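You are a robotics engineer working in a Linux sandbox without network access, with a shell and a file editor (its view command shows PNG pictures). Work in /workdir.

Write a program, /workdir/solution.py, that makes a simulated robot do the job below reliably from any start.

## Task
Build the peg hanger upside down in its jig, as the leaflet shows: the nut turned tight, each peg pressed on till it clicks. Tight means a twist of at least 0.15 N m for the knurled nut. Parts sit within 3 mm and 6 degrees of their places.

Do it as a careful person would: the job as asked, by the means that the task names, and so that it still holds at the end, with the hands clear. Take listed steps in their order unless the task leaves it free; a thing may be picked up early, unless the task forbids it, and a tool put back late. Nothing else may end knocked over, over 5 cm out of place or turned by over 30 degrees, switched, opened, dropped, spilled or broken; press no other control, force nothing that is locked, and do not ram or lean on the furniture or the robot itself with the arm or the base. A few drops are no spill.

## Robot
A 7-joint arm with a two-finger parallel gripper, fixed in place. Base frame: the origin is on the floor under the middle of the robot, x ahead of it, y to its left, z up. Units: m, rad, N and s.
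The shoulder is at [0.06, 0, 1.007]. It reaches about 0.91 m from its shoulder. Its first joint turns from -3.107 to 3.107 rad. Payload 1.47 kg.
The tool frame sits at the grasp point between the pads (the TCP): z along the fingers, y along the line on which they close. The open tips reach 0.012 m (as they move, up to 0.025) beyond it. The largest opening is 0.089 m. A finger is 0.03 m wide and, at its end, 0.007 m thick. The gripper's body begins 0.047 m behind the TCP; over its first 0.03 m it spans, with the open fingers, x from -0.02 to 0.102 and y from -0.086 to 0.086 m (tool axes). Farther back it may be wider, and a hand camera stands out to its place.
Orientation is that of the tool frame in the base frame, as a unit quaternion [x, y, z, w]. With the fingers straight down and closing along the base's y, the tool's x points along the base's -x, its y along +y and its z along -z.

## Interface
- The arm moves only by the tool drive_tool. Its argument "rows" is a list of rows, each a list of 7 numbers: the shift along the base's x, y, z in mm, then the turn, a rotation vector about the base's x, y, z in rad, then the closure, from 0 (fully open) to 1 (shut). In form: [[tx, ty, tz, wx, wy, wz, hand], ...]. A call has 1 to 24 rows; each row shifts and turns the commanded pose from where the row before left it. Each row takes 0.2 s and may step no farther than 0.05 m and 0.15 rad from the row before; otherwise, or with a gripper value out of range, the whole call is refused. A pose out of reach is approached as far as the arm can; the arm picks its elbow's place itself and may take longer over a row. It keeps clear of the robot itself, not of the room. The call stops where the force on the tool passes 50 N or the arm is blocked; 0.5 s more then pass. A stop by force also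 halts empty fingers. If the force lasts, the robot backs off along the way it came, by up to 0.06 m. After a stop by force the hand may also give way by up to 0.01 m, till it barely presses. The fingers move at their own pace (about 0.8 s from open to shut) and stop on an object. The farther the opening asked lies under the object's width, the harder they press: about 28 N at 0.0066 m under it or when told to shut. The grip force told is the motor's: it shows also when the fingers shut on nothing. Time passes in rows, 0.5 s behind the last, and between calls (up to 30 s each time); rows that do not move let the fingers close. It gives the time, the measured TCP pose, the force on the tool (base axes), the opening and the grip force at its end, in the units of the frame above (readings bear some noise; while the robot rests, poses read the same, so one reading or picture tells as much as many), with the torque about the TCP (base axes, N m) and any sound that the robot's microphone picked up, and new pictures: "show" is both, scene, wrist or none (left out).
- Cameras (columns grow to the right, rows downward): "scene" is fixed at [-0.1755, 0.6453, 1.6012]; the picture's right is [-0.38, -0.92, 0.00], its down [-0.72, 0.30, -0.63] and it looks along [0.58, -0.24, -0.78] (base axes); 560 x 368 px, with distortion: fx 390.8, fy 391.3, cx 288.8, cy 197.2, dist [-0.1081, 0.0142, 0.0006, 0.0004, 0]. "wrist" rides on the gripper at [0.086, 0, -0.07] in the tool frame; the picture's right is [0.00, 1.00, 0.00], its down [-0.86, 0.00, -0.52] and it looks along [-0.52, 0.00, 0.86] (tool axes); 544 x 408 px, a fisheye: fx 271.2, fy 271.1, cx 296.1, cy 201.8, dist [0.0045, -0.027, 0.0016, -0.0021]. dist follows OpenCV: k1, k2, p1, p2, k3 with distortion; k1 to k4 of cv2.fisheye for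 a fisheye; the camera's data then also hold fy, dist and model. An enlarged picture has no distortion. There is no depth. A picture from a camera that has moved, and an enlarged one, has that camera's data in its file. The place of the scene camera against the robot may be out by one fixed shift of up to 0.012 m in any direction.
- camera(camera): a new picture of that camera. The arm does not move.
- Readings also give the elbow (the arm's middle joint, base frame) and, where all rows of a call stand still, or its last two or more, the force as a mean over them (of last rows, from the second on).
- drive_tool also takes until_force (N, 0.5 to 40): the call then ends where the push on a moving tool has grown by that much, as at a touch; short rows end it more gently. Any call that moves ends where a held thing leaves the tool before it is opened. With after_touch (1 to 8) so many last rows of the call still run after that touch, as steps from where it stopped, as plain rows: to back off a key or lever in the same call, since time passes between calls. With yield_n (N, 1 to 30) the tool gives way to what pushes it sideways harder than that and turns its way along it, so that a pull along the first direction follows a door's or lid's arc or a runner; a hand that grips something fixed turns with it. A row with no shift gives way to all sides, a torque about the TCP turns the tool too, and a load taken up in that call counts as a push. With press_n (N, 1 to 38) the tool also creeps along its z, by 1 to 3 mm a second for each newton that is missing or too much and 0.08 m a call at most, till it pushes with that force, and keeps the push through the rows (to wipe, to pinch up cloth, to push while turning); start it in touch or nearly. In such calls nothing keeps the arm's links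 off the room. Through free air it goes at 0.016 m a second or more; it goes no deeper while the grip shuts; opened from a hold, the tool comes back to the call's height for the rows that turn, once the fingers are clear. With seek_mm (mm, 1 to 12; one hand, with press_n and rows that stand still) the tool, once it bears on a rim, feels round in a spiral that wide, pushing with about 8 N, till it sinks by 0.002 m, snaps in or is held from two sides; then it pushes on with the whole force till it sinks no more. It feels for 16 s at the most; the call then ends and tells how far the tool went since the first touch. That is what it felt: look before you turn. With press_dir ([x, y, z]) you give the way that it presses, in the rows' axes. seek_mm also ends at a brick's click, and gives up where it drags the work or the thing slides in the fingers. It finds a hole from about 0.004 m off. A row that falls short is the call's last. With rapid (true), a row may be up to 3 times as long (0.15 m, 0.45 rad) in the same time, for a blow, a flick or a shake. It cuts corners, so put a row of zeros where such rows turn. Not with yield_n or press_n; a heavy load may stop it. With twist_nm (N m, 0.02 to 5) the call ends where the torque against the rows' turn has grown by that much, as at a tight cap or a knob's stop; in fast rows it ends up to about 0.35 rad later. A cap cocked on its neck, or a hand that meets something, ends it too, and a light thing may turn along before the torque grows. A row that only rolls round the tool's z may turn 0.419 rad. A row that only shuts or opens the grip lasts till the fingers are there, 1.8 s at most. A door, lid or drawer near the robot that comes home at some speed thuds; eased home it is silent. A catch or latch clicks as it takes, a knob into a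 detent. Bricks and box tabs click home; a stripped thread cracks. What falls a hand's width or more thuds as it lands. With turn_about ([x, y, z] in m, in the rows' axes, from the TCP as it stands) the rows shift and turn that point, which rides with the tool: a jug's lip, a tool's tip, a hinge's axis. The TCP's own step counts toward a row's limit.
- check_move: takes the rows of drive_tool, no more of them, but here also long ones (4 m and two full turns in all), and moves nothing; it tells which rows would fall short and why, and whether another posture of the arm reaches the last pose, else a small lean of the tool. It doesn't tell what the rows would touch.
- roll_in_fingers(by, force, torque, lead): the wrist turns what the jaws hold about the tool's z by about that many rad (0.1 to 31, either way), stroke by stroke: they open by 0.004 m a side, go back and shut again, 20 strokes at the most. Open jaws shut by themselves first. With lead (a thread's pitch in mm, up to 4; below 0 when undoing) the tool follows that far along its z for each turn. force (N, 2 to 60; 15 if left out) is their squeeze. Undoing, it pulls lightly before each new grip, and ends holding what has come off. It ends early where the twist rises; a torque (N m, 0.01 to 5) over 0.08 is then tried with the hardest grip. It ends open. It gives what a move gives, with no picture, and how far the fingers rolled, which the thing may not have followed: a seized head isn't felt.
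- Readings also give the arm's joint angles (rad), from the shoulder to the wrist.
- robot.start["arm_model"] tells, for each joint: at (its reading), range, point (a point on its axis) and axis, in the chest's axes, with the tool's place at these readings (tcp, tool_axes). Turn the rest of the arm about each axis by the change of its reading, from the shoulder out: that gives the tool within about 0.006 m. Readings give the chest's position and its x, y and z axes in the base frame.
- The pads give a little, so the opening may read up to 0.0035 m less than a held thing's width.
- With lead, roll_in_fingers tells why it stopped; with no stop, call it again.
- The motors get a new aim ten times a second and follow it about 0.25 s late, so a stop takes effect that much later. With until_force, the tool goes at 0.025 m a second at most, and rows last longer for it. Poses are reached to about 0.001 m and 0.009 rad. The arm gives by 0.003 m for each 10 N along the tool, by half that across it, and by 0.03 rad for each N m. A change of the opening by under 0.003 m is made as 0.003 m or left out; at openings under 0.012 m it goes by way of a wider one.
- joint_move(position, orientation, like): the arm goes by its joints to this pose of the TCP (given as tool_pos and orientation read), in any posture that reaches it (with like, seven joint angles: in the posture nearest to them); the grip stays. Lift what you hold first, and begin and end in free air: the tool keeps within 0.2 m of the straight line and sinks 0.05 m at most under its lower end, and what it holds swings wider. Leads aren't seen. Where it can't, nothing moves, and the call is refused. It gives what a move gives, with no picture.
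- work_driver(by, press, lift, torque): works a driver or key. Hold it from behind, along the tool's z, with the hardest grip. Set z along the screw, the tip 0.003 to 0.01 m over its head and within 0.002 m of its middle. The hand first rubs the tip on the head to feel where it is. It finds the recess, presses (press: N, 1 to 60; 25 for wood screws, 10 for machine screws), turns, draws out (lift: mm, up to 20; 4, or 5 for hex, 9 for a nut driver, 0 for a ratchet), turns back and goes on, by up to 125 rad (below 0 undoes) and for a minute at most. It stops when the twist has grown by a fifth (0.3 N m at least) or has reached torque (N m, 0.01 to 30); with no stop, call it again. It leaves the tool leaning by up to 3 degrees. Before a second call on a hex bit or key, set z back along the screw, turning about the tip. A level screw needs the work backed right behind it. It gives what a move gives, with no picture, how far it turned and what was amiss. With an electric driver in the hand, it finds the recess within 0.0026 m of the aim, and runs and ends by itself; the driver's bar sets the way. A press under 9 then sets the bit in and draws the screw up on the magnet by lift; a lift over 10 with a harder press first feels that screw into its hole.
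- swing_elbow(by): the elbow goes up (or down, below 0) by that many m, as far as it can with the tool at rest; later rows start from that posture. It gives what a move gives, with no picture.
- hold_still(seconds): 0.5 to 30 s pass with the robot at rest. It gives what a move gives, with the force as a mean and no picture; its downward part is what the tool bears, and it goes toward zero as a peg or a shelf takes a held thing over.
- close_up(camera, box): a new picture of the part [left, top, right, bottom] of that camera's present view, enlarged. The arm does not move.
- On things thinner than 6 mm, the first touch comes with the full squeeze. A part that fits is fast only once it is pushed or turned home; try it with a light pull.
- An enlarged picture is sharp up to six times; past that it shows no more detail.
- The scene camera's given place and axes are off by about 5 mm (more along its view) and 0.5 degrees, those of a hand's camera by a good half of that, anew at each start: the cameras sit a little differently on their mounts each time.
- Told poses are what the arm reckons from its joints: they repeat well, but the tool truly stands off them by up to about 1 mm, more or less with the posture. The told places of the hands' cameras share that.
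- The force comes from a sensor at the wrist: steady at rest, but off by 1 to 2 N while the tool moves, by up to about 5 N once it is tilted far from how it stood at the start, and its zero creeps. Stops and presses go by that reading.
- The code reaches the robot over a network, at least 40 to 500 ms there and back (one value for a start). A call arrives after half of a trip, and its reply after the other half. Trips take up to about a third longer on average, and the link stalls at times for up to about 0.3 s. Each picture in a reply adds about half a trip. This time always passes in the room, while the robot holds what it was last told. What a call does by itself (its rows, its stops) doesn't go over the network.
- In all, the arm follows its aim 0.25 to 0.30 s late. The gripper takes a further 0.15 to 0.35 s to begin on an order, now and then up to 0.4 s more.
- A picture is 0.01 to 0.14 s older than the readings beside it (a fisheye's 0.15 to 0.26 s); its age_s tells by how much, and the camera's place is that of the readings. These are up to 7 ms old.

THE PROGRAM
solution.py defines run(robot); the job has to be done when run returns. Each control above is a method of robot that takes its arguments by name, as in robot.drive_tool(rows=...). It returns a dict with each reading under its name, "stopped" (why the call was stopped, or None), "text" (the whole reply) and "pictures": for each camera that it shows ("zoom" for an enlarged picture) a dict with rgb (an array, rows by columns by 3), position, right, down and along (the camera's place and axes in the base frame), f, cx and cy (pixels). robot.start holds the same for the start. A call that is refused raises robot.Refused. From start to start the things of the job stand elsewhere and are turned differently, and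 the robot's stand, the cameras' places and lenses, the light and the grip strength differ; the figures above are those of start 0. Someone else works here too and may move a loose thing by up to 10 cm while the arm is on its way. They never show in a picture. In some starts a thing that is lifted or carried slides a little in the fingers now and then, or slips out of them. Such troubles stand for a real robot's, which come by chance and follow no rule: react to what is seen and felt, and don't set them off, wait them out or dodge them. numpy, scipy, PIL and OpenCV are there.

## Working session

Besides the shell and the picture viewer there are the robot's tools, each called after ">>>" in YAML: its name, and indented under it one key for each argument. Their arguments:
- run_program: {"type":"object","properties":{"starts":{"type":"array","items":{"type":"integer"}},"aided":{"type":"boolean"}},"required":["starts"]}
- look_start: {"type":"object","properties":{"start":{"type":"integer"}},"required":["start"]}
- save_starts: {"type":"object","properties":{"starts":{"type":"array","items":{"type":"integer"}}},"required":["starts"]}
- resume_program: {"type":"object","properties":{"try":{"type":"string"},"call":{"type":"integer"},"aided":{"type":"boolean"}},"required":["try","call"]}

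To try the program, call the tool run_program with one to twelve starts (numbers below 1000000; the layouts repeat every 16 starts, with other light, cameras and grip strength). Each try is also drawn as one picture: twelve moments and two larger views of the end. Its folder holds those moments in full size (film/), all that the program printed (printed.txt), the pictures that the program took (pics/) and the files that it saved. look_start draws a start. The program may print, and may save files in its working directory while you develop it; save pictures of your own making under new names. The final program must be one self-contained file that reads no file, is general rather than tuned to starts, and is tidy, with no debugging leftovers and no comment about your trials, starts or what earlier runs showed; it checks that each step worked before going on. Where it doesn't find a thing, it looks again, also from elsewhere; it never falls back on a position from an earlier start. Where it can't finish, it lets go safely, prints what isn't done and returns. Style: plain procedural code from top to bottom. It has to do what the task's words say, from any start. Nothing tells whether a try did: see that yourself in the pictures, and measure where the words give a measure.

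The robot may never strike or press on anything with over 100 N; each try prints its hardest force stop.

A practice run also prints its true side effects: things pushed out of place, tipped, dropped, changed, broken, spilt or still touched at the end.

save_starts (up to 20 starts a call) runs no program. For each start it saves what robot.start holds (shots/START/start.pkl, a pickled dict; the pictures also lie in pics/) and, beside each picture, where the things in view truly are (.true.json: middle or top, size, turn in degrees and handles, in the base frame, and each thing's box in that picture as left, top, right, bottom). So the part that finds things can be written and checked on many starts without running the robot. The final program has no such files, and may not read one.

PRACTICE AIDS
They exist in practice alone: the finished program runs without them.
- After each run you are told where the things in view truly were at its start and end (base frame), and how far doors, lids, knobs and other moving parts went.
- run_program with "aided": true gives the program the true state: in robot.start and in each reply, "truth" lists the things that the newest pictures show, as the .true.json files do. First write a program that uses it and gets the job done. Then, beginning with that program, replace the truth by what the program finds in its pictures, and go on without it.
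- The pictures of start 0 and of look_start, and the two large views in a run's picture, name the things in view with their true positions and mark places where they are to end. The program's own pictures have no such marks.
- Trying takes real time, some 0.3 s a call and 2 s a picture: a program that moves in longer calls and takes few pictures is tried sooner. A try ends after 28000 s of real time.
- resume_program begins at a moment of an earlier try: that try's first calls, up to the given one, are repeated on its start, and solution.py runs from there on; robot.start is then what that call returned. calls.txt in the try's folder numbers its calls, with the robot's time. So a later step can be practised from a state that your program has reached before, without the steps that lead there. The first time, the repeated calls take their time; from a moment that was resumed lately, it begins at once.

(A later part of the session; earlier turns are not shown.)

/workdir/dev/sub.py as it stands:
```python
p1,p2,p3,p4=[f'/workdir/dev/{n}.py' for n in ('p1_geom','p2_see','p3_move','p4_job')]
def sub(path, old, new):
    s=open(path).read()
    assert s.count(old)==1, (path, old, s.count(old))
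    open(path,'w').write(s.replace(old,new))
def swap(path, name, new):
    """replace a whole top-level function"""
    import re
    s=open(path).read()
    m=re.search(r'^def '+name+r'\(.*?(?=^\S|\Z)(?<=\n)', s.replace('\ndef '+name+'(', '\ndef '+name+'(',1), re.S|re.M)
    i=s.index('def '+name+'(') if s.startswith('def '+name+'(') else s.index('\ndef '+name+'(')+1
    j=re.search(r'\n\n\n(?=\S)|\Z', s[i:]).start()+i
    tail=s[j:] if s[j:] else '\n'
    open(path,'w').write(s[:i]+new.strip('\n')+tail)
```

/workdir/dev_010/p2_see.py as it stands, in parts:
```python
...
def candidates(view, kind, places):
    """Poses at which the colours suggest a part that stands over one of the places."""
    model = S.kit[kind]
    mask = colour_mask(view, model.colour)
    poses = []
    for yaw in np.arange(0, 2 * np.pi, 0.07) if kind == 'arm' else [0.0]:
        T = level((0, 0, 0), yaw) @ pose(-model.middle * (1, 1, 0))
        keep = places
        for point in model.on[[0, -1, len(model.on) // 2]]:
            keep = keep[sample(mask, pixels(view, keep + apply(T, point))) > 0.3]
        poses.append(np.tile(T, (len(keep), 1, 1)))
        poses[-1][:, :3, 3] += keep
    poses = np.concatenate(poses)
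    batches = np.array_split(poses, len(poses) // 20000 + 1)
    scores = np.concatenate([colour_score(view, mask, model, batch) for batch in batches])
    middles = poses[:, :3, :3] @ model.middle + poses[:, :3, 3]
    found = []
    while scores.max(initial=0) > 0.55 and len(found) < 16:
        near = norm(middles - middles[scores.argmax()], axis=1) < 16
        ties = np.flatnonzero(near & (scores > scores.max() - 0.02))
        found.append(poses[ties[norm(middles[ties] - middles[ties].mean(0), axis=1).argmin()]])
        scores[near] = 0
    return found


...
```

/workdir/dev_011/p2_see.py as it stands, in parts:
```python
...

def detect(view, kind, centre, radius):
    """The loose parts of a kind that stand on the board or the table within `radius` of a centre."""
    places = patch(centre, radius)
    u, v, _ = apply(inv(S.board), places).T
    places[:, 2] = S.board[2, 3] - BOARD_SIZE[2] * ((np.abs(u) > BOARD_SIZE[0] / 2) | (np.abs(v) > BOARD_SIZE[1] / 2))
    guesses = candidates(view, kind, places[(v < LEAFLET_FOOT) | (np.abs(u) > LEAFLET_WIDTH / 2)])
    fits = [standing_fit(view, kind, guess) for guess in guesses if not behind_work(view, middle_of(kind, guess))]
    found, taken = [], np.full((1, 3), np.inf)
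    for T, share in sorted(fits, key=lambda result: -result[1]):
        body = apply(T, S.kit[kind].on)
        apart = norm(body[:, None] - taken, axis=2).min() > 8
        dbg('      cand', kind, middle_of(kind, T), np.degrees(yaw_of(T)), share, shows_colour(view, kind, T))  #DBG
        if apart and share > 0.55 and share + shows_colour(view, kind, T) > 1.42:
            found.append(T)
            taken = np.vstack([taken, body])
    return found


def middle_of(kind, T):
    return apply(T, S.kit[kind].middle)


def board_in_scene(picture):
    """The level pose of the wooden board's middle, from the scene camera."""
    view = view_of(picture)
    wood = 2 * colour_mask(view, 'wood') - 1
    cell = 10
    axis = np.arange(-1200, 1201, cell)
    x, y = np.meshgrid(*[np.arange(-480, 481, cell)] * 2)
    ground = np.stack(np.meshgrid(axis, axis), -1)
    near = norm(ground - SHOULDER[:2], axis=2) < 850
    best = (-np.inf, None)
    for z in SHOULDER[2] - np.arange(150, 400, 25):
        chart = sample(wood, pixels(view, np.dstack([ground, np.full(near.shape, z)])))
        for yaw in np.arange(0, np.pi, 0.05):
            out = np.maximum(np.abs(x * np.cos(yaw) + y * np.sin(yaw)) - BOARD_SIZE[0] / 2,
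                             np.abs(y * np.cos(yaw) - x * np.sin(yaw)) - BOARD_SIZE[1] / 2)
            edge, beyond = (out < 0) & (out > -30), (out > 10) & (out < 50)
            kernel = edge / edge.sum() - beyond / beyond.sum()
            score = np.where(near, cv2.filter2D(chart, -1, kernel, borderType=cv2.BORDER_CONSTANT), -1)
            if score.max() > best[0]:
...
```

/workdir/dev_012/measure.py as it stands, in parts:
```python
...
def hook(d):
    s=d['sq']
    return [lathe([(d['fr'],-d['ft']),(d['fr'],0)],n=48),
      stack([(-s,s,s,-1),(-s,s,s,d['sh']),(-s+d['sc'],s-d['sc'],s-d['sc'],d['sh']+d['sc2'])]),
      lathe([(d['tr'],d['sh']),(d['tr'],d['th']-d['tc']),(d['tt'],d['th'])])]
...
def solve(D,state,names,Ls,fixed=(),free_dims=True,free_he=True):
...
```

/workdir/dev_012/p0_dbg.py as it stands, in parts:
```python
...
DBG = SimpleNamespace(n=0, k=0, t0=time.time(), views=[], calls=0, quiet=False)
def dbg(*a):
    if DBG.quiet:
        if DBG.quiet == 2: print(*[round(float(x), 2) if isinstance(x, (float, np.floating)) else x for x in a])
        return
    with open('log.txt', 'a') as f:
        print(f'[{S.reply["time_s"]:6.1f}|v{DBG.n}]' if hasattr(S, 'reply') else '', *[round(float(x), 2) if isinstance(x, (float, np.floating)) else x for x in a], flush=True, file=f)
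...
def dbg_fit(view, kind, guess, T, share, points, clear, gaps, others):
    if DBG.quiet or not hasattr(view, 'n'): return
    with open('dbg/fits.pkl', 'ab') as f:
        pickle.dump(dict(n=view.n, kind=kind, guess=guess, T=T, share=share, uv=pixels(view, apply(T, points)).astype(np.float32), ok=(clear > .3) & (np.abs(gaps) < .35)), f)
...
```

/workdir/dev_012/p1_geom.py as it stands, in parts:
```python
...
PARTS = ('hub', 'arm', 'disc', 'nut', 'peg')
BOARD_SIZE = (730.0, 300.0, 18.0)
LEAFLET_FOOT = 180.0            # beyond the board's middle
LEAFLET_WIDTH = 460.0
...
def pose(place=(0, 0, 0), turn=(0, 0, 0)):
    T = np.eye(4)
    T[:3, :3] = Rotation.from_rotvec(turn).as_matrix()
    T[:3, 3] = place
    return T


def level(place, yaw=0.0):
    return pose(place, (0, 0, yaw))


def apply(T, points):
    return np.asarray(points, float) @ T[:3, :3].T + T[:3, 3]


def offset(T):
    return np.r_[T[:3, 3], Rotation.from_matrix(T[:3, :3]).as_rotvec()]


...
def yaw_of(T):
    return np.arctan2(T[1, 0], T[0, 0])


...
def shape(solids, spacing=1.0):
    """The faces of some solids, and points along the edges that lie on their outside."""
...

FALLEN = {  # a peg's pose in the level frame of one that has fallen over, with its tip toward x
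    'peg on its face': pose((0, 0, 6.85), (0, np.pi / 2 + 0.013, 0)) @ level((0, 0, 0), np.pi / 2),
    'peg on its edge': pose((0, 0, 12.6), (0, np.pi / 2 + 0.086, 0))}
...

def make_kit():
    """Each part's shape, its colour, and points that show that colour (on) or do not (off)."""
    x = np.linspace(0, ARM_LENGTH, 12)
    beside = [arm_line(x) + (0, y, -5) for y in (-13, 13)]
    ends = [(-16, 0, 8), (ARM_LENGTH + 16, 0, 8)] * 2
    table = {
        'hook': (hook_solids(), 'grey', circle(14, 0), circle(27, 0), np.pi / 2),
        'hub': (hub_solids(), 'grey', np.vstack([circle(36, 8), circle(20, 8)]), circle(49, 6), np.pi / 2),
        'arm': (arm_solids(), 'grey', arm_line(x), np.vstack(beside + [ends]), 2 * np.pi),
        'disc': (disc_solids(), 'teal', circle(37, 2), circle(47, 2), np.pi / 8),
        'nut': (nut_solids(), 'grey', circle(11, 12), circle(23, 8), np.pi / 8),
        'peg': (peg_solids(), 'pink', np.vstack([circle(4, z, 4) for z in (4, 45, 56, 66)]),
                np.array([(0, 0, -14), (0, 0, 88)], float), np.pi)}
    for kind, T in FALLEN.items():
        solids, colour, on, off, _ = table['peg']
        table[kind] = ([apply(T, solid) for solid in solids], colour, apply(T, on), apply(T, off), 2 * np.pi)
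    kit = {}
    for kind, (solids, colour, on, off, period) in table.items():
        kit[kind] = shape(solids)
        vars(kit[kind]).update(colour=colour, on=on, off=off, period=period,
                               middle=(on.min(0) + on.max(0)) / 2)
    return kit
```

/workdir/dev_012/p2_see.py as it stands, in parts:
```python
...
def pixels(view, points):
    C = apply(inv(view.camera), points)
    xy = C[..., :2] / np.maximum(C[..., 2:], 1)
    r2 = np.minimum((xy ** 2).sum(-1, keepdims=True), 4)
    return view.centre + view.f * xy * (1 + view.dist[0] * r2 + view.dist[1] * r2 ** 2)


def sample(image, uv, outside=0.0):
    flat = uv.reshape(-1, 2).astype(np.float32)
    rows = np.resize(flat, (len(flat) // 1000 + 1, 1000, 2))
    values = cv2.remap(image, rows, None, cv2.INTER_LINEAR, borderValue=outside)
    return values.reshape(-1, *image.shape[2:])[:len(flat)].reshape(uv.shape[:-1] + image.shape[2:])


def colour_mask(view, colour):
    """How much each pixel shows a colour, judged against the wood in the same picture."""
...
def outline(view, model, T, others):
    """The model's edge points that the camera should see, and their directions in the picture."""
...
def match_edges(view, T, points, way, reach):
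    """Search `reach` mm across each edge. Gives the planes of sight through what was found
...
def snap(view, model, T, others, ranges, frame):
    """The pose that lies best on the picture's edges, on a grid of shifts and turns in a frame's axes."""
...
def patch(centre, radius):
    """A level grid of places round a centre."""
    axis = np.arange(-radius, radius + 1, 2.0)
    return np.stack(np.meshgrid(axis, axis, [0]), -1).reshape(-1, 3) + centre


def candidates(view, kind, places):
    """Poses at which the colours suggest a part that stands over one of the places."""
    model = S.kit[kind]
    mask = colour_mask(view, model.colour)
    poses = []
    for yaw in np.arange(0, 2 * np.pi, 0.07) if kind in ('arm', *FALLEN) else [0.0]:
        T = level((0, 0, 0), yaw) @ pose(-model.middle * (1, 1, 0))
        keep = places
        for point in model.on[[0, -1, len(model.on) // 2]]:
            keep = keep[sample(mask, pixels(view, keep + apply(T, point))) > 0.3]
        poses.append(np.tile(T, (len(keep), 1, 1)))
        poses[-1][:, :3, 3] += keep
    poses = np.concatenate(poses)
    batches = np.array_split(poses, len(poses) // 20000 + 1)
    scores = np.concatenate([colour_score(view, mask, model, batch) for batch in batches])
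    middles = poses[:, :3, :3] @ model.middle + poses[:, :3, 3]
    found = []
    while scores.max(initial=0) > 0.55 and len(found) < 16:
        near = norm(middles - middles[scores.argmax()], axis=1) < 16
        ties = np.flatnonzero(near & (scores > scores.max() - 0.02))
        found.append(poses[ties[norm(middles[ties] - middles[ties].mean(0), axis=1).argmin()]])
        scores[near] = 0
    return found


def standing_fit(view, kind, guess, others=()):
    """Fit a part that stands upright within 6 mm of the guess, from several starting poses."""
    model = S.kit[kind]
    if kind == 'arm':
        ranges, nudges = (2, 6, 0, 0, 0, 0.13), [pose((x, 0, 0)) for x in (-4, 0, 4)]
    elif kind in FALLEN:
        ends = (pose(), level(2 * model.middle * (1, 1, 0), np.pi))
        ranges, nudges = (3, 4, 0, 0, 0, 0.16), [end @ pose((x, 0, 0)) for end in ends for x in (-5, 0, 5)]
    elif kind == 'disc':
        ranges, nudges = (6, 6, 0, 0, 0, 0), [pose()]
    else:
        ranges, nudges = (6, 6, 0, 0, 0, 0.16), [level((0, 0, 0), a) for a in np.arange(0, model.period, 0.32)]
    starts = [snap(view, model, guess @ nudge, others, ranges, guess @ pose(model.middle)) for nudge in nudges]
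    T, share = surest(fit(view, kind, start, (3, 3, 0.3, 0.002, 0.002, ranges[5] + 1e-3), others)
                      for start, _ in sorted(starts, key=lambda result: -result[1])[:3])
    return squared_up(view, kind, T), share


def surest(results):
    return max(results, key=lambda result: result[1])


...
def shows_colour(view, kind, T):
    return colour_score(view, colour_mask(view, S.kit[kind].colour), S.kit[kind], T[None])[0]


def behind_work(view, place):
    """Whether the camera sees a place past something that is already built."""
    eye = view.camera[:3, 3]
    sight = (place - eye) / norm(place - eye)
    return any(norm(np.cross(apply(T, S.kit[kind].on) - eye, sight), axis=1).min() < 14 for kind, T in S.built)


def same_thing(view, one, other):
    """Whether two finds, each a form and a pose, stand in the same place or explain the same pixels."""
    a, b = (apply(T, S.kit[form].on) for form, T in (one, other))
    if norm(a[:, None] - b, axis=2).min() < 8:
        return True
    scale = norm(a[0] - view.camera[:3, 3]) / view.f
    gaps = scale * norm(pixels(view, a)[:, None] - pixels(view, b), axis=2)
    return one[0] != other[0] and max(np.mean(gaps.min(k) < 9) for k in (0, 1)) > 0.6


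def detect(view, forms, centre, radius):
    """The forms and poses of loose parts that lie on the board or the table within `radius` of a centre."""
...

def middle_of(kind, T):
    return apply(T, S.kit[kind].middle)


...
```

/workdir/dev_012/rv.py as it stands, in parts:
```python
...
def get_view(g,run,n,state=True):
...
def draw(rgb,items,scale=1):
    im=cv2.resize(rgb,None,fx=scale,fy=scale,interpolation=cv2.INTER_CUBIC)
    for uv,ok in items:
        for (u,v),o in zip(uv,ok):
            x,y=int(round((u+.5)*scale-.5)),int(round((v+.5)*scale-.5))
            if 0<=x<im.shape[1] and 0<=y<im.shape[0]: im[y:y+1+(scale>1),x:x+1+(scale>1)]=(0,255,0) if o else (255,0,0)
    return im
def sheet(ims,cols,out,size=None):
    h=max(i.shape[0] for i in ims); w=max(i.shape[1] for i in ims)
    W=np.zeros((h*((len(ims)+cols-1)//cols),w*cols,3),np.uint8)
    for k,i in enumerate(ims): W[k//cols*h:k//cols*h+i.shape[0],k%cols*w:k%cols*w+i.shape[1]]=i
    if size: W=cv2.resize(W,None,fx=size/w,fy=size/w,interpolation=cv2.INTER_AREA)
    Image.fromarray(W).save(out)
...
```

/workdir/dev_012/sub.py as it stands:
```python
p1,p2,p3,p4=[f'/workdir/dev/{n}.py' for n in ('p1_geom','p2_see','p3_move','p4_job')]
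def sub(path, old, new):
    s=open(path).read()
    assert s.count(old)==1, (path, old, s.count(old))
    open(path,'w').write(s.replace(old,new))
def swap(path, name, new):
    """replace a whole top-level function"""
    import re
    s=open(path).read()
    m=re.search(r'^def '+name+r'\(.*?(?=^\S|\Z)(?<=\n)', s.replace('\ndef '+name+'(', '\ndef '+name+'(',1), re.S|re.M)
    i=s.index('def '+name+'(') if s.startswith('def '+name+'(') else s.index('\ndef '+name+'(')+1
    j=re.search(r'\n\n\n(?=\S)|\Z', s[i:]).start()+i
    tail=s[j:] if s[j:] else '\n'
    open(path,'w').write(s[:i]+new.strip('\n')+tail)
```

```bash
cd /workdir && cat > /tmp/e6.py <<'EOF'
import sys; sys.path.insert(0,'/workdir/dev')
from sub import *
s=open(p1).read()
i=s.index("FALLEN = {"); j=s.index("def make_kit")
s=s[:i]+s[j:]
i=s.index("    for kind, T in FALLEN.items():"); j=s.index("    kit = {}")
s=s[:i]+s[j:]
open(p1,'w').write(s)

sub(p2,"if kind in ('arm', *FALLEN) else","if kind == 'arm' else")
sub(p2,"""    elif kind in FALLEN:
        ends = (pose(), level(2 * model.middle * (1, 1, 0), np.pi))
        ranges, nudges = (3, 4, 0, 0, 0, 0.16), [end @ pose((x, 0, 0)) for end in ends for x in (-5, 0, 5)]
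""","")
s=open(p2).read()
i=s.index("def same_thing"); j=s.index("def middle_of")
s=s[:i]+'''def detect(view, kind, centre, radius):
    """The loose parts of a kind that stand on the board or the table within `radius` of a centre."""
    places = patch(centre, radius)
    u, v, _ = apply(inv(S.board), places).T
    places[:, 2] = S.board[2, 3] - BOARD_SIZE[2] * ((np.abs(u) > BOARD_SIZE[0] / 2) | (np.abs(v) > BOARD_SIZE[1] / 2))
    guesses = candidates(view, kind, places[(v < LEAFLET_FOOT) | (np.abs(u) > LEAFLET_WIDTH / 2)])
    fits = [standing_fit(view, kind, guess) for guess in guesses if not behind_work(view, middle_of(kind, guess))]
    found, taken = [], np.full((1, 3), np.inf)
    for T, share in sorted(fits, key=lambda result: -result[1]):
        body = apply(T, S.kit[kind].on)
        apart = norm(body[:, None] - taken, axis=2).min() > 8
        dbg('      cand', kind, middle_of(kind, T), np.degrees(yaw_of(T)), share, shows_colour(view, kind, T))  #DBG
        if apart and share > 0.55 and share + shows_colour(view, kind, T) > 1.42:
            found.append(T)
            taken = np.vstack([taken, body])
    return found


def covered(view, kind, margin):
    """The pixels that show the fingers, the work, or loose parts of other kinds than this."""
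    cover = np.zeros(view.image.shape[:2], np.uint8)
    things = [(S.kit[k], T) for k, T in S.built] + [(S.kit[k], T) for k, T in S.loose if k != kind]
    for model, T in [view.fingers, *things]:
        for quad in pixels(view, apply(T, model.quads)):
            cv2.fillConvexPoly(cover, quad.round().astype(np.int32), 1)
    return cv2.distanceTransform(1 - cover, cv2.DIST_L2, 3) <= margin


def stray_spots(view, kind):
    """Places on and round the board that show a kind's colour where no known part explains it."""
    eye = view.camera[:3, 3]
    scale = (eye[2] - S.board[2, 3]) / view.f
    mask = (colour_mask(view, S.kit[kind].colour) > 0.5) & ~covered(view, kind, 5 / scale)
    mask = cv2.morphologyEx(mask.astype(np.uint8), cv2.MORPH_OPEN, np.ones((5, 5), np.uint8))
    _, _, stats, centres = cv2.connectedComponentsWithStats(mask)
    rays = np.c_[(centres - view.centre) / view.f, np.ones(len(centres))] @ view.camera[:3, :3].T
    places = eye + rays * (S.board[2, 3] + 25 - eye[2]) / rays[:, 2:]
    u, v, _ = apply(inv(S.board), places).T
    area = stats[:, cv2.CC_STAT_AREA] * scale ** 2
    beside = np.maximum(np.abs(u) - BOARD_SIZE[0] / 2, np.abs(v) - BOARD_SIZE[1] / 2)
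    likely = (area > 200) & (area < 12000) & (beside < 100) & ((v < LEAFLET_FOOT) | (np.abs(u) > LEAFLET_WIDTH / 2))
    dbg('      spots', [(round(a), round(b), round(c)) for a, b, c in zip(u[likely], v[likely], area[likely])])  #DBG
    return sorted(places[likely], key=lambda place: norm(place - S.hook[:3, 3]))


def stray_pose(views, kind, centre):
    """The pose of a part that lies anyhow near a centre, and its share, from pictures of several sides.
    Random poses climb into the space that has the part's colour in all pictures; edges then decide."""
    model, random = S.kit[kind], np.random.default_rng(0)
    corner, cell = np.r_[centre[:2] - 100, S.board[2, 3] - 24], 2
    voxels = corner + cell * np.indices((101, 101, 70)).transpose(1, 2, 3, 0)
    outside = 0
    for view in views:
        scale = norm(centre - view.camera[:3, 3]) / view.f
        blank = (colour_mask(view, model.colour) < 0.5).astype(np.uint8)
        gap = np.minimum(scale * cv2.distanceTransform(blank, cv2.DIST_L2, 3), 6)
        outside += sample(np.where(covered(view, kind, 2 / scale), np.float32(1.5), gap), pixels(view, voxels), 3.0)
    core = voxels[outside == 0]
    if len(core) < 30:
        return None, 0.0
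    points = model.points[::len(model.points) // 50]
    pivot = points[norm(points - points.mean(0), axis=1).argmin()]

    def misfit(turns, places):
        world = (points - pivot) @ Rotation.from_quat(turns).as_matrix().transpose(0, 2, 1) + places[:, None]
        cells = np.clip(np.round((world - corner) / cell).astype(int), 0, np.array(outside.shape) - 1)
        return outside[tuple(cells.T)].mean(0)

    turns, places = random.normal(size=(40000, 4)), random.choice(core, 40000)
    best = misfit(turns, places).argsort()[:600]
    turns, places = turns[best] / norm(turns[best], axis=1, keepdims=True), places[best]
    cost = misfit(turns, places)
    for spread in np.geomspace(1, 0.15, 150):
        new_turns = turns + random.normal(0, 0.1 * spread, turns.shape)
        new_places = places + random.normal(0, 3 * spread, places.shape)
        new_cost = misfit(new_turns, new_places)
        gain = new_cost < cost
        turns[gain], places[gain], cost[gain] = new_turns[gain], new_places[gain], new_cost[gain]
    guesses, bodies = [], np.full((1, *points.shape), np.inf)
    for k in cost.argsort():
        T = pose(places[k], Rotation.from_quat(turns[k]).as_rotvec()) @ pose(-pivot)
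        if len(guesses) < 24 and norm(bodies - apply(T, points), axis=2).mean(1).min() > 3:
            guesses.append(T)
            bodies = np.vstack([bodies, [apply(T, points)]])
    DBG.last = (guesses, cost[cost.argsort()])  #DBG
    fits = [refine(views, kind, T, T, (8, 8, 8, 0.5, 0.5, 0.5), (), T @ pose(model.middle), 3) for T in guesses]
    DBG.fits = fits  #DBG
    T = surest(fits)[0]
    return refine(views, kind, T, T, (8, 8, 8, 0.5, 0.5, 0.5), (), T @ pose(model.middle), 1.6)


'''+s[j:]
open(p2,'w').write(s)
swap(p2,'fit','''
def refine(views, kind, T, guess, give, others, frame, reach):
    """Move a pose onto the edges that lie within `reach` mm of it in some pictures."""
    stiffness = np.diag(1 / np.square(give))
    for step, reach in enumerate(np.maximum(reach * np.array([1, 0.75, 0.62, 0.5, 0.35, 0.25, 0.2]), 0.6)):
        if step in (0, 3):
            outlines = [outline(view, S.kit[kind], T, others) for view in views]
        hold, pull = stiffness, -stiffness @ offset(inv(frame) @ T @ inv(guess) @ frame)
        shares = []
        for view, (points, way) in zip(views, outlines):
            if len(points) < 20:
                return T, 0.0
            planes, gaps, clear = match_edges(view, T, points, way, reach)
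            grain = max(0.25, norm(middle_of(kind, T) - view.camera[:3, 3]) / view.f)
            weights = clear / (1 + (gaps / max(0.35 * reach, grain)) ** 2) * 40 / len(points) / grain ** 2
            normals = planes @ (inv(view.camera) @ frame)[:3, :3]
            J = np.c_[normals, np.cross(apply(inv(frame) @ T, points), normals)]
            hold, pull = hold + J.T * weights @ J, pull + J.T @ (weights * gaps)
            shares.append(np.mean(np.minimum(2 * clear, 1) * (np.abs(gaps) < 1.2 * grain)))
        d = np.linalg.solve(hold, pull)
        T = frame @ pose(d[:3], d[3:]) @ inv(frame) @ T
    if len(views) == 1: dbg_fit(view, kind, guess, T, shares[0], points, clear, gaps, others)  #DBG
    return T, np.mean(shares)


def fit(view, kind, guess, give, others=(), search=None, frame=None):
    """Fit a part to a picture. `give` says how far it may lie off the guess along and about the axes of
    `frame`, or its own. Gives the pose and the share of its visible edges that the picture bears out."""
    frame = guess @ pose(S.kit[kind].middle) if frame is None else frame
    T = guess if search is None else snap(view, S.kit[kind], guess, others, search, frame)[0]
    return refine([view], kind, T, guess, give, others, frame, 1.6)
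''')
EOF
python3 /tmp/e6.py && cat dev/p1_geom.py dev/p0_dbg.py dev/p2_see.py > /tmp/see.py && cat > dev/t_stray.py <<'EOF'
import sys; sys.path.insert(0,'/workdir/dev')
from rv import *
g={}; exec(open('/workdir/dev/p1_geom.py').read()+open('/workdir/dev/p0_dbg.py').read()+open('/workdir/dev/p2_see.py').read(),g)
S=g['S']; S.kit=g['make_kit'](); g['DBG'].quiet=2
globals().update({k:v for k,v in g.items() if k not in globals()})
ims=[]
for arg in sys.argv[1:]:
    run,kind,ns=arg.split(':'); ns=list(map(int,ns.split(',')))
    V=[get_view(g,run,n) for n in ns[::-1]][::-1]
    if isinstance(S.loose,dict): S.loose=[(k,T) for k in PARTS for T in S.loose[k]]
    S.loose=[p for p in S.loose if p[0] in PARTS]
    t=time.time(); spots=stray_spots(V[0],kind)
    if not spots: print(arg,'no spots'); continue
    T,share=stray_pose(V,kind,spots[0])
    if T is None: print(arg,'none'); continue
    print(arg,'share',round(share,2),'at',apply(inv(S.board),middle_of(kind,T)).round(),'up',T[2,:3].round(2),'t',round(time.time()-t,1),'fits',[round(float(f[1]),2) for f in DBG.fits],'cost',DBG.last[1][[0,20,100]].round(2))
    for v in V[:3]:
        p,_=outline(v,S.kit[kind],T,()); uv=pixels(v,apply(T,p))
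        im=draw(v.raw,[(uv,[1]*len(p))],2); c=np.clip((uv.mean(0)*2).astype(int),200,np.array(im.shape[1::-1])-200)
        ims.append(im[c[1]-200:c[1]+200,c[0]-200:c[0]+200])
sheet(ims,3,'/workdir/pics/a.png')
EOF
python3 dev/t_stray.py 012_start63:arm:35,44,37 012_start63:arm:44,45,37 012_start63:arm:37,44
```

```text
      spots [(-153, 42, 2350), (31, -197, 3792)]
012_start63:arm:35,44,37 share 0.9 at [-159.   53.   44.] up [ 0.62 -0.78  0.08] t 1.8 fits [0.9, 0.9, 0.9, 0.9, 0.69, 0.9, 0.9, 0.87, 0.9, 0.79, 0.86, 0.71, 0.74, 0.44, 0.66, 0.58, 0.63, 0.35, 0.4, 0.62, 0.31, 0.3, 0.3, 0.31] cost [0.41 1.28 1.72]
      spots [(-147, 41, 4144), (-281, -124, 928)]
012_start63:arm:44,45,37 share 0.81 at [-159.   53.   43.] up [ 0.64 -0.77  0.08] t 1.6 fits [0.79, 0.78, 0.81, 0.77, 0.79, 0.8, 0.78, 0.33, 0.4, 0.68, 0.63, 0.34, 0.48, 0.31, 0.57, 0.51, 0.32, 0.72, 0.59, 0.32, 0.41, 0.32, 0.34, 0.56] cost [0.81 1.09 2.01]
      spots [(-300, -128, 2757), (-147, 50, 1634)]
012_start63:arm:37,44 share 0.88 at [-159.   53.   43.] up [ 0.62 -0.78  0.08] t 1.3 fits [0.87, 0.87, 0.87, 0.87, 0.87, 0.88, 0.86, 0.79, 0.87, 0.87, 0.68, 0.66, 0.55, 0.54, 0.32, 0.34, 0.69, 0.68, 0.32, 0.32, 0.3, 0.66, 0.36, 0.62] cost [0.28 0.87 1.18]
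```

View /workdir/pics/a.png

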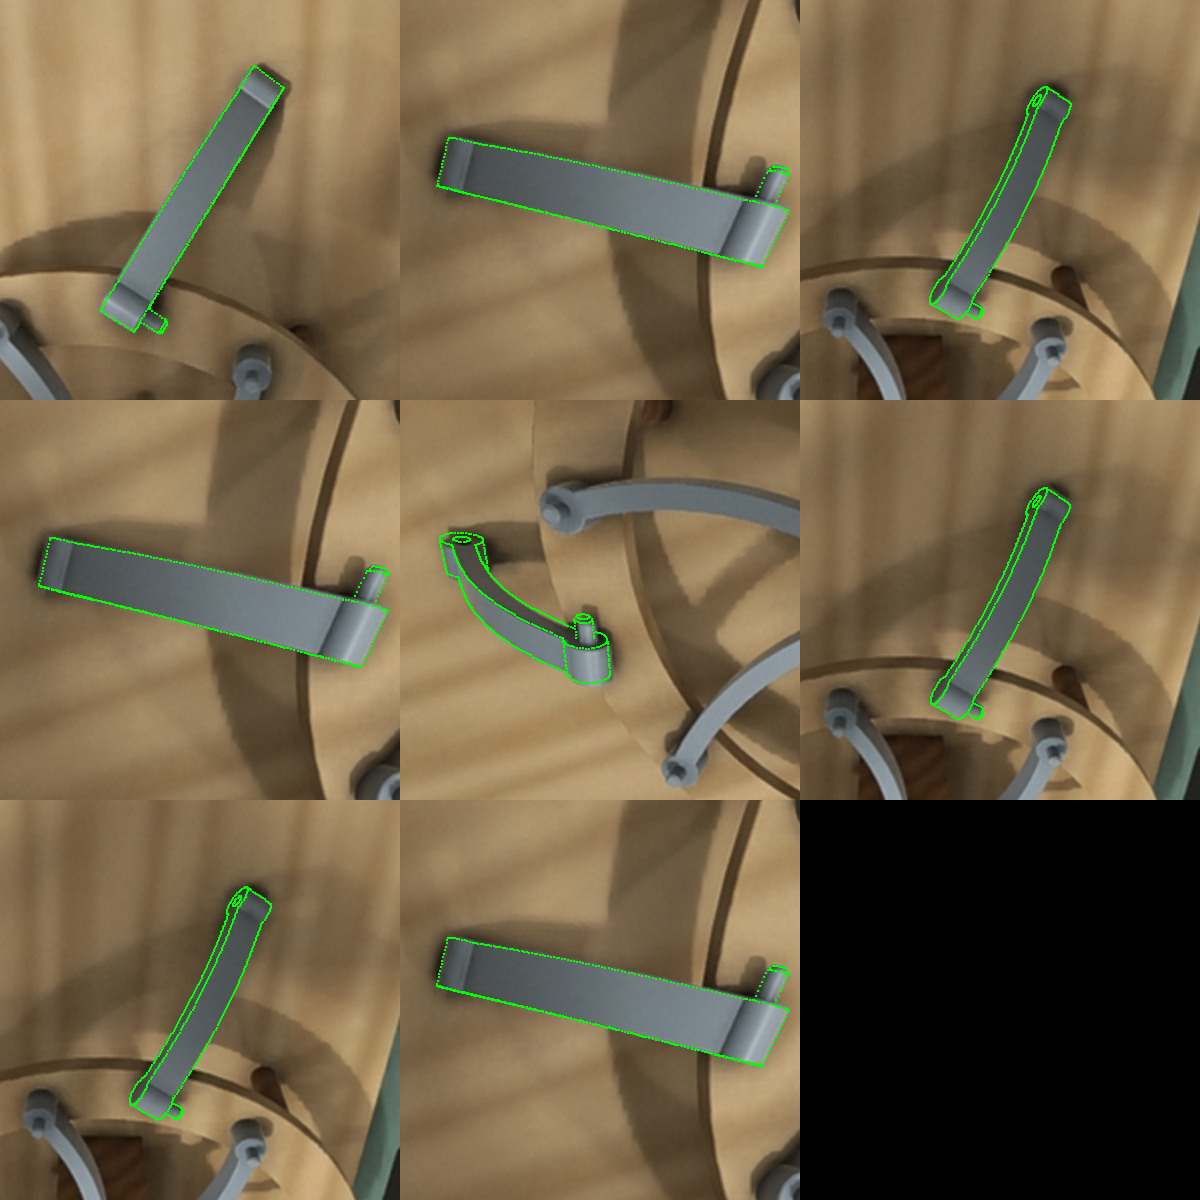

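```bash
cd /workdir && cat > /tmp/e7.py <<'EOF'
import sys; sys.path.insert(0,'/workdir/dev')
from sub import *
swap(p2,'covered','''
def covered(view, margin):
    """The pixels within `margin` of the fingers or of a known part."""
    cover = np.zeros(view.image.shape[:2], np.uint8)
    for model, T in [view.fingers] + [(S.kit[kind], T) for kind, T in S.built + S.loose]:
        for quad in pixels(view, apply(T, model.quads)):
            cv2.fillConvexPoly(cover, quad.round().astype(np.int32), 1)
    return cv2.distanceTransform(1 - cover, cv2.DIST_L2, 3) <= margin
''')
sub(p2,"~covered(view, kind, 5 / scale)","~covered(view, 5 / scale)")
sub(p2,"covered(view, kind, 2 / scale)","covered(view, 2 / scale)")
EOF
python3 /tmp/e7.py && python3 - <<'EOF'
s=open('/workdir/dev/t_stray.py').read()
s=s.replace("    t=time.time(); spots","    if kind=='peg': S.loose=[p for p in S.loose if p[0]!='peg']+[('peg',T) for T in detect(V[0],'peg',apply(S.board,(260,0,0)),170) if any(norm((T[:3,3]-d)[:2])<6 for d in S.dowels)]\n    t=time.time(); spots")
open('/workdir/dev/t_stray.py','w').write(s)
EOF
python3 dev/t_stray.py 011_start35:peg:34,35,32 011_start35:peg:42,43,45 011_start45:peg:42,43,40 011_start46:peg:31,32,33 011_start44:peg:31,32,33 2>&1 | grep -v cand
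```

```text
      spots [(301, -75, 1485)]
011_start35:peg:34,35,32 share 0.58 at [314. -69.  -6.] up [ 0.01 -0.02 -1.  ] t 1.6 fits [0.48, 0.48, 0.55, 0.51, 0.59, 0.39, 0.58, 0.53, 0.5, 0.41, 0.51, 0.5, 0.53, 0.55, 0.38, 0.5, 0.41, 0.42, 0.49, 0.31, 0.5, 0.34, 0.56, 0.55] cost [0.06 0.21 0.32]
      spots [(339, -119, 857), (261, 46, 1242)]
011_start35:peg:42,43,45 share 0.78 at [258.  46.  17.] up [-0.63  0.18  0.75] t 1.5 fits [0.57, 0.58, 0.71, 0.67, 0.54, 0.63, 0.68, 0.68, 0.64, 0.65, 0.55, 0.54, 0.6, 0.5, 0.5, 0.69, 0.58, 0.59, 0.52, 0.75, 0.71, 0.59, 0.59, 0.63] cost [0.   0.01 0.04]
      spots [(235, -63, 1354)]
011_start45:peg:42,43,40 share 0.56 at [230. -68.  29.] up [-0.11 -0.24 -0.96] t 1.6 fits [0.56, 0.44, 0.44, 0.45, 0.49, 0.44, 0.48, 0.46, 0.52, 0.47, 0.47, 0.56, 0.54, 0.45, 0.51, 0.47, 0.45, 0.44, 0.45, 0.48, 0.48, 0.43, 0.47, 0.52] cost [0.02 0.04 0.08]
      spots [(264, -38, 1267)]
011_start46:peg:31,32,33 share 0.73 at [261. -35.  11.] up [ 1.   -0.03 -0.04] t 1.7 fits [0.4, 0.35, 0.47, 0.55, 0.74, 0.44, 0.52, 0.35, 0.58, 0.34, 0.37, 0.41, 0.46, 0.42, 0.34, 0.36, 0.35, 0.45, 0.44, 0.36, 0.38, 0.45, 0.38, 0.32] cost [0.16 0.22 0.27]
      spots [(236, -71, 1135)]
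011_start44:peg:31,32,33 share 0.59 at [192. -69. -17.] up [-0.31  0.11 -0.94] t 1.6 fits [0.35, 0.43, 0.51, 0.44, 0.54, 0.47, 0.58, 0.32, 0.51, 0.34, 0.44, 0.43, 0.41, 0.43, 0.31, 0.41, 0.36, 0.49, 0.45, 0.44, 0.4, 0.43, 0.41, 0.53] cost [0.36 0.48 0.59]
```

View /workdir/pics/a.png

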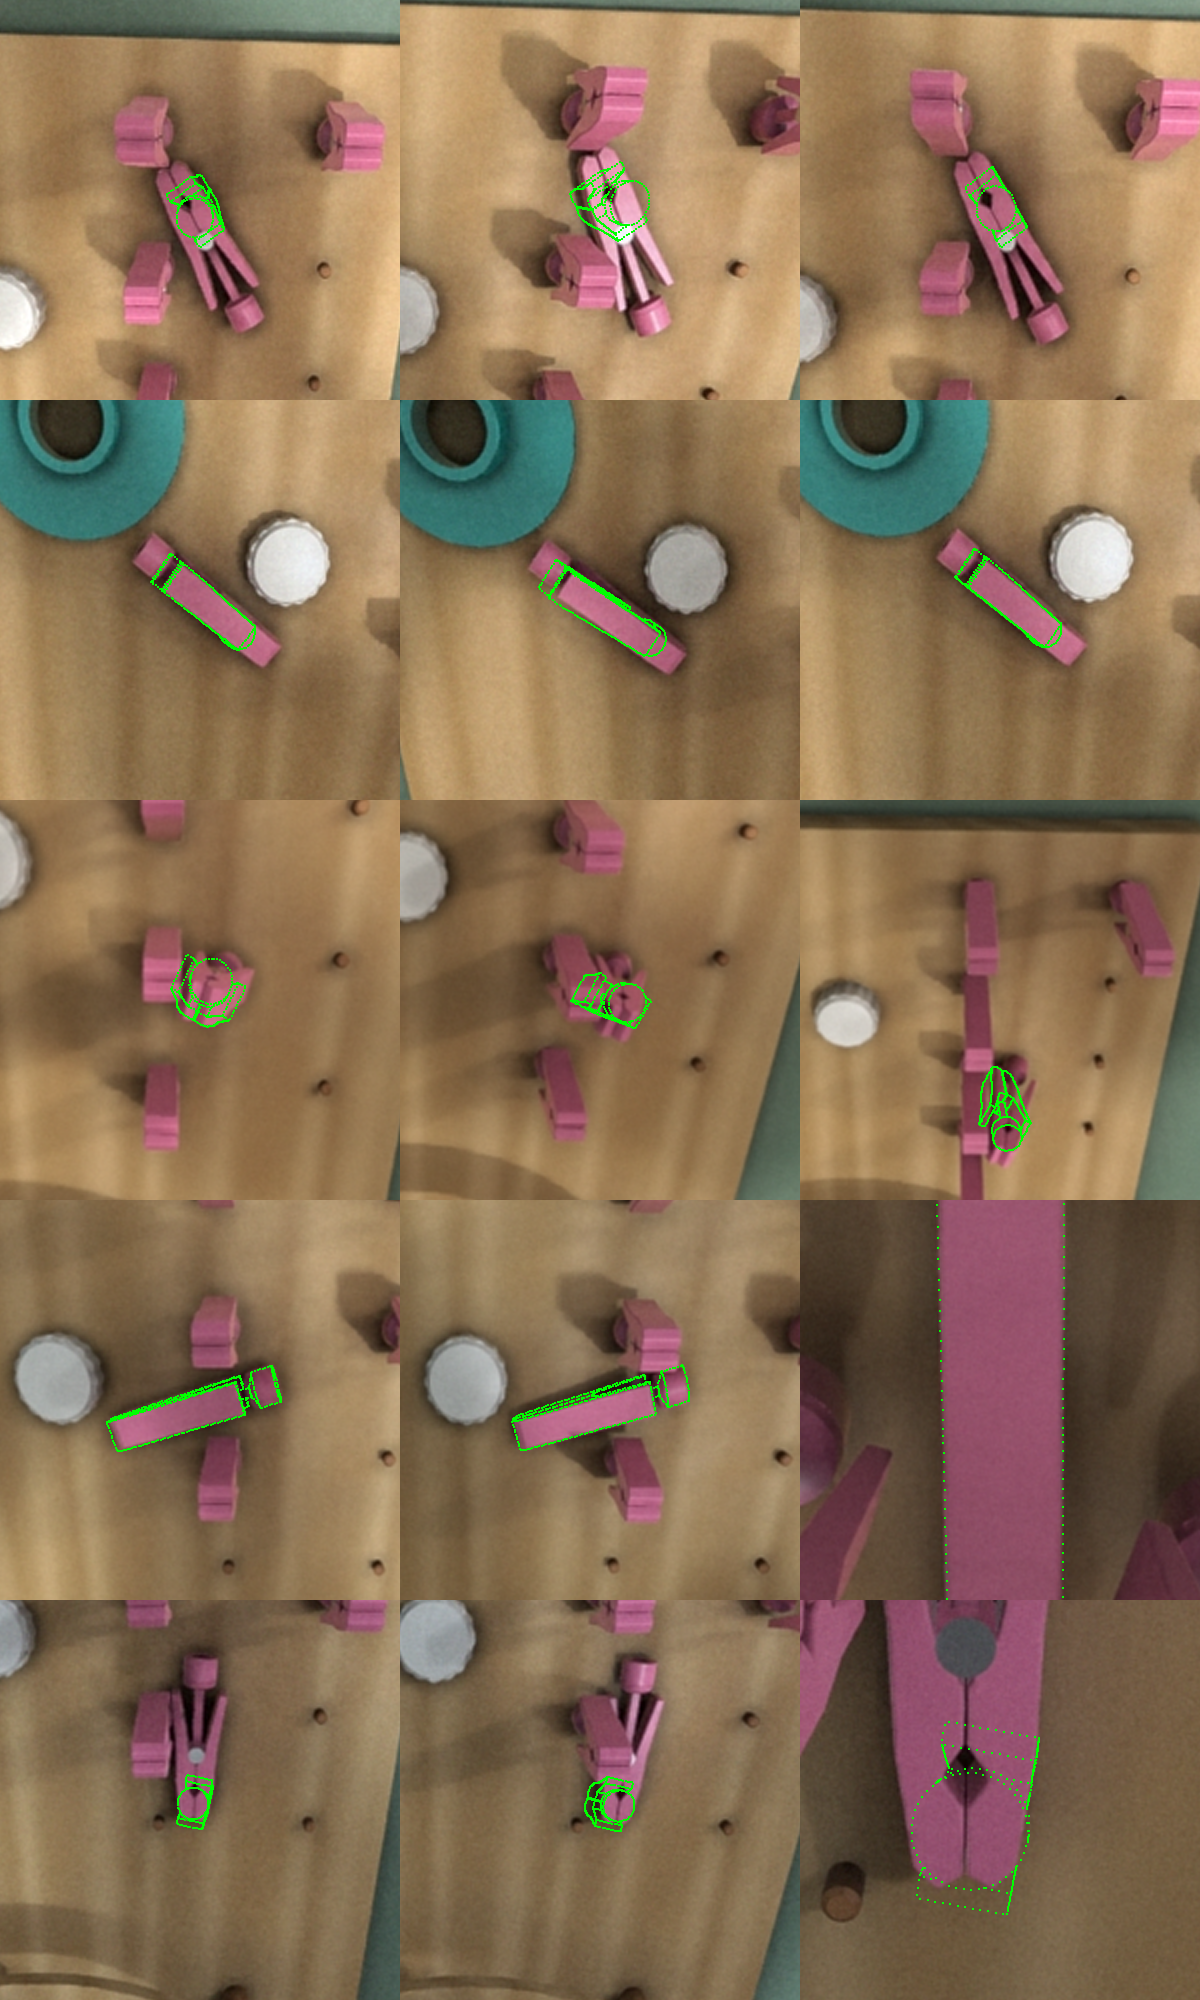

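```bash
cd /workdir && cat > /tmp/e8.py <<'EOF'
import sys; sys.path.insert(0,'/workdir/dev')
from sub import *
sub(p2,'''def detect(view, kind, centre, radius):''','''def ground(places):
    """The height of the board, or of the table beside it, under some places."""
    on_board = (np.abs(apply(inv(S.board), places)[..., :2]) < np.array(BOARD_SIZE[:2]) / 2).all(-1)
    return S.board[2, 3] - BOARD_SIZE[2] * ~on_board


def off_leaflet(places):
    u, v, _ = apply(inv(S.board), places).T
    return (v < LEAFLET_FOOT) | (np.abs(u) > LEAFLET_WIDTH / 2)


def detect(view, kind, centre, radius):''')
sub(p2,'''    u, v, _ = apply(inv(S.board), places).T
    places[:, 2] = S.board[2, 3] - BOARD_SIZE[2] * ((np.abs(u) > BOARD_SIZE[0] / 2) | (np.abs(v) > BOARD_SIZE[1] / 2))
    guesses = candidates(view, kind, places[(v < LEAFLET_FOOT) | (np.abs(u) > LEAFLET_WIDTH / 2)])
''','''    places[:, 2] = ground(places)
    guesses = candidates(view, kind, places[off_leaflet(places)])
''')
swap(p2,'stray_spots','''
def stray_spots(view, kind):
    """Places on and round the board that show a kind's colour where no known part explains it."""
    eye = view.camera[:3, 3]
    scale = (eye[2] - S.board[2, 3]) / view.f
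    mask = (colour_mask(view, S.kit[kind].colour) > 0.5) & ~covered(view, 5 / scale)
    mask = cv2.morphologyEx(mask.astype(np.uint8), cv2.MORPH_OPEN, np.ones((5, 5), np.uint8))
    _, _, stats, centres = cv2.connectedComponentsWithStats(mask)
    rays = np.c_[(centres - view.centre) / view.f, np.ones(len(centres))] @ view.camera[:3, :3].T
    places = eye + rays * (S.board[2, 3] + 25 - eye[2]) / rays[:, 2:]
    area = stats[:, cv2.CC_STAT_AREA] * scale ** 2
    beside = (np.abs(apply(inv(S.board), places)[:, :2]) - np.array(BOARD_SIZE[:2]) / 2).max(1)
    likely = (area > 200) & (area < 12000) & (beside < 100) & off_leaflet(places)
    dbg('      spots', [(*apply(inv(S.board), a)[:2].round().tolist(), round(c)) for a, c in zip(places[likely], area[likely])])  #DBG
    return sorted(places[likely], key=lambda place: norm(place - S.hook[:3, 3]))
''')
swap(p2,'stray_pose','''
def colour_gaps(views, colour, places):
    """How far places lie off a colour, summed over some pictures. What known parts hide is half believed."""
    gaps = np.clip(ground(places) - places[..., 2] - 1, 0, 10)
    for view in views:
        scale = norm(places.reshape(-1, 3).mean(0) - view.camera[:3, 3]) / view.f
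        blank = (colour_mask(view, colour) < 0.5).astype(np.uint8)
        gap = np.minimum(scale * cv2.distanceTransform(blank, cv2.DIST_L2, 3), 6)
        gaps += sample(np.where(covered(view, 2 / scale), np.float32(1), gap), pixels(view, places), 2.0)
    return gaps


def stray_guesses(views, kind, centre):
    """Unlike poses at which a part keeps within its colour in all pictures and fills it, best first.
    They are found by letting random poses climb."""
    random, model = np.random.default_rng(0), S.kit[kind]
    corner, cell, size = np.r_[centre[:2] - 100, S.board[2, 3] - 24], 2, np.array([101, 101, 80])
    voxels = corner + cell * np.indices(size).transpose(1, 2, 3, 0)
    gaps = colour_gaps(views, model.colour, voxels)
    core = voxels[gaps == 0]
    if len(core) < 30:
        return []
    targets = random.choice(core, 36)
    sights = targets - np.resize([view.camera[:3, 3] for view in views], targets.shape)
    across = np.linalg.svd(sights[:, None])[2][:, 1:].reshape(-1, 3)            # two normals to each line of sight
    points = model.points[::len(model.points) // 50]
    pivot = points[norm(points - points.mean(0), axis=1).argmin()]

    def misfit(poses):
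        world = (points - pivot) @ Rotation.from_quat(poses[:, 3:]).as_matrix().transpose(0, 2, 1) + poses[:, None, :3]
        cells = np.clip(np.round((world - corner) / cell).astype(int), 0, size - 1)
        off = np.square(world @ across.T - (across * targets.repeat(2, 0)).sum(1))
        unfilled = np.sqrt((off[..., ::2] + off[..., 1::2]).min(1))
        return gaps[tuple(cells.T)].mean(0) + 0.5 * np.clip(unfilled - 4, 0, 15).mean(1)

    poses = np.c_[random.choice(core, 30000), Rotation.random(30000, random).as_quat()]
    poses = poses[np.concatenate([misfit(batch) for batch in np.split(poses, 60)]).argsort()[:400]]
    cost = misfit(poses)
    for spread in np.geomspace(1, 0.15, 200):
        moved = poses + spread * random.normal(0, (3, 3, 3, 0.12, 0.12, 0.12, 0.12), poses.shape)
        new_cost = misfit(moved)
        poses, cost = np.where((new_cost < cost)[:, None], moved, poses), np.minimum(new_cost, cost)
    guesses, bodies = [], np.full((1, *points.shape), np.inf)
    for found in poses[cost.argsort()]:
        T = pose(found[:3], Rotation.from_quat(found[3:]).as_rotvec()) @ pose(-pivot)
        if norm(bodies - apply(T, points), axis=2).mean(1).min() > 3:
            guesses.append(T)
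            bodies = np.vstack([bodies, [apply(T, points)]])
    DBG.last = (guesses, cost[cost.argsort()])  #DBG
    return guesses


def stray_pose(views, kind, centre):
    """The pose of a part that lies anyhow near a centre, from pictures of several sides, and its share."""
    def settle(T, reach):
        return refine(views, kind, T, T, (8, 8, 8, 0.5, 0.5, 0.5), (), T @ pose(S.kit[kind].middle), reach)

    fits = [settle(settle(T, 3)[0], 1.6) for T in stray_guesses(views, kind, centre)[:30]]
    DBG.fits = fits  #DBG
    return surest([(None, 0.0)] + fits)
''')
EOF
python3 /tmp/e8.py && python3 dev/t_stray.py 011_start35:peg:34,35,32 011_start35:peg:42,43,45 011_start45:peg:42,43,40 011_start46:peg:31,32,34 011_start44:peg:31,32,33 2>&1 | grep -v cand
```

```text
      spots [(301.0, -75.0, 1485)]
011_start35:peg:34,35,32 share 0.61 at [295. -74.  19.] up [0.86 0.11 0.5 ] t 4.4 fits [0.58, 0.55, 0.56, 0.61, 0.56, 0.55, 0.49, 0.58, 0.49, 0.53, 0.54, 0.55, 0.53, 0.59, 0.5, 0.52, 0.55, 0.5, 0.5, 0.5, 0.59, 0.56, 0.55, 0.55, 0.57, 0.49, 0.53, 0.48, 0.6, 0.5] cost [0.64 0.78 1.03]
      spots [(339.0, -119.0, 857), (261.0, 46.0, 1242)]
011_start35:peg:42,43,45 share 0.84 at [256.  44.  18.] up [0.98 0.19 0.06] t 4.5 fits [0.8, 0.81, 0.76, 0.78, 0.78, 0.77, 0.79, 0.79, 0.77, 0.77, 0.76, 0.82, 0.75, 0.77, 0.77, 0.75, 0.8, 0.74, 0.79, 0.84, 0.75, 0.74, 0.73, 0.61, 0.79, 0.78, 0.75, 0.77, 0.63, 0.62] cost [0.1  0.19 0.39]
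      spots [(235.0, -63.0, 1354)]
011_start45:peg:42,43,40 share 0.6 at [239. -64.  47.] up [ 0.11 -0.12  0.99] t 3.9 fits [0.48, 0.49, 0.49, 0.57, 0.48, 0.53, 0.48, 0.48, 0.51, 0.48, 0.48, 0.45, 0.5, 0.47, 0.53, 0.45, 0.47, 0.53, 0.57, 0.6, 0.55, 0.48, 0.47, 0.49, 0.53, 0.56, 0.44, 0.44, 0.49, 0.49] cost [0.15 0.2  0.27]
      spots [(264.0, -38.0, 1267)]
011_start46:peg:31,32,34 share 0.63 at [260. -31.  21.] up [0.77 0.18 0.61] t 3.8 fits [0.63, 0.46, 0.53, 0.48, 0.4, 0.59, 0.55, 0.6, 0.48, 0.45, 0.56, 0.56, 0.54, 0.48, 0.45, 0.43, 0.44, 0.44, 0.44, 0.51, 0.47, 0.62, 0.39, 0.51, 0.48, 0.47, 0.52, 0.62, 0.58, 0.45] cost [0.36 0.44 0.59]
      spots [(236.0, -71.0, 1135)]
011_start44:peg:31,32,33 share 0.6 at [228. -69.  11.] up [-0.11 -0.98 -0.17] t 4.8 fits [0.48, 0.42, 0.5, 0.43, 0.42, 0.5, 0.46, 0.42, 0.44, 0.48, 0.48, 0.56, 0.6, 0.36, 0.54, 0.42, 0.48, 0.5, 0.56, 0.5, 0.6, 0.6, 0.45, 0.6, 0.47, 0.6, 0.44, 0.4, 0.46, 0.43] cost [0.45 0.58 0.8 ]
```

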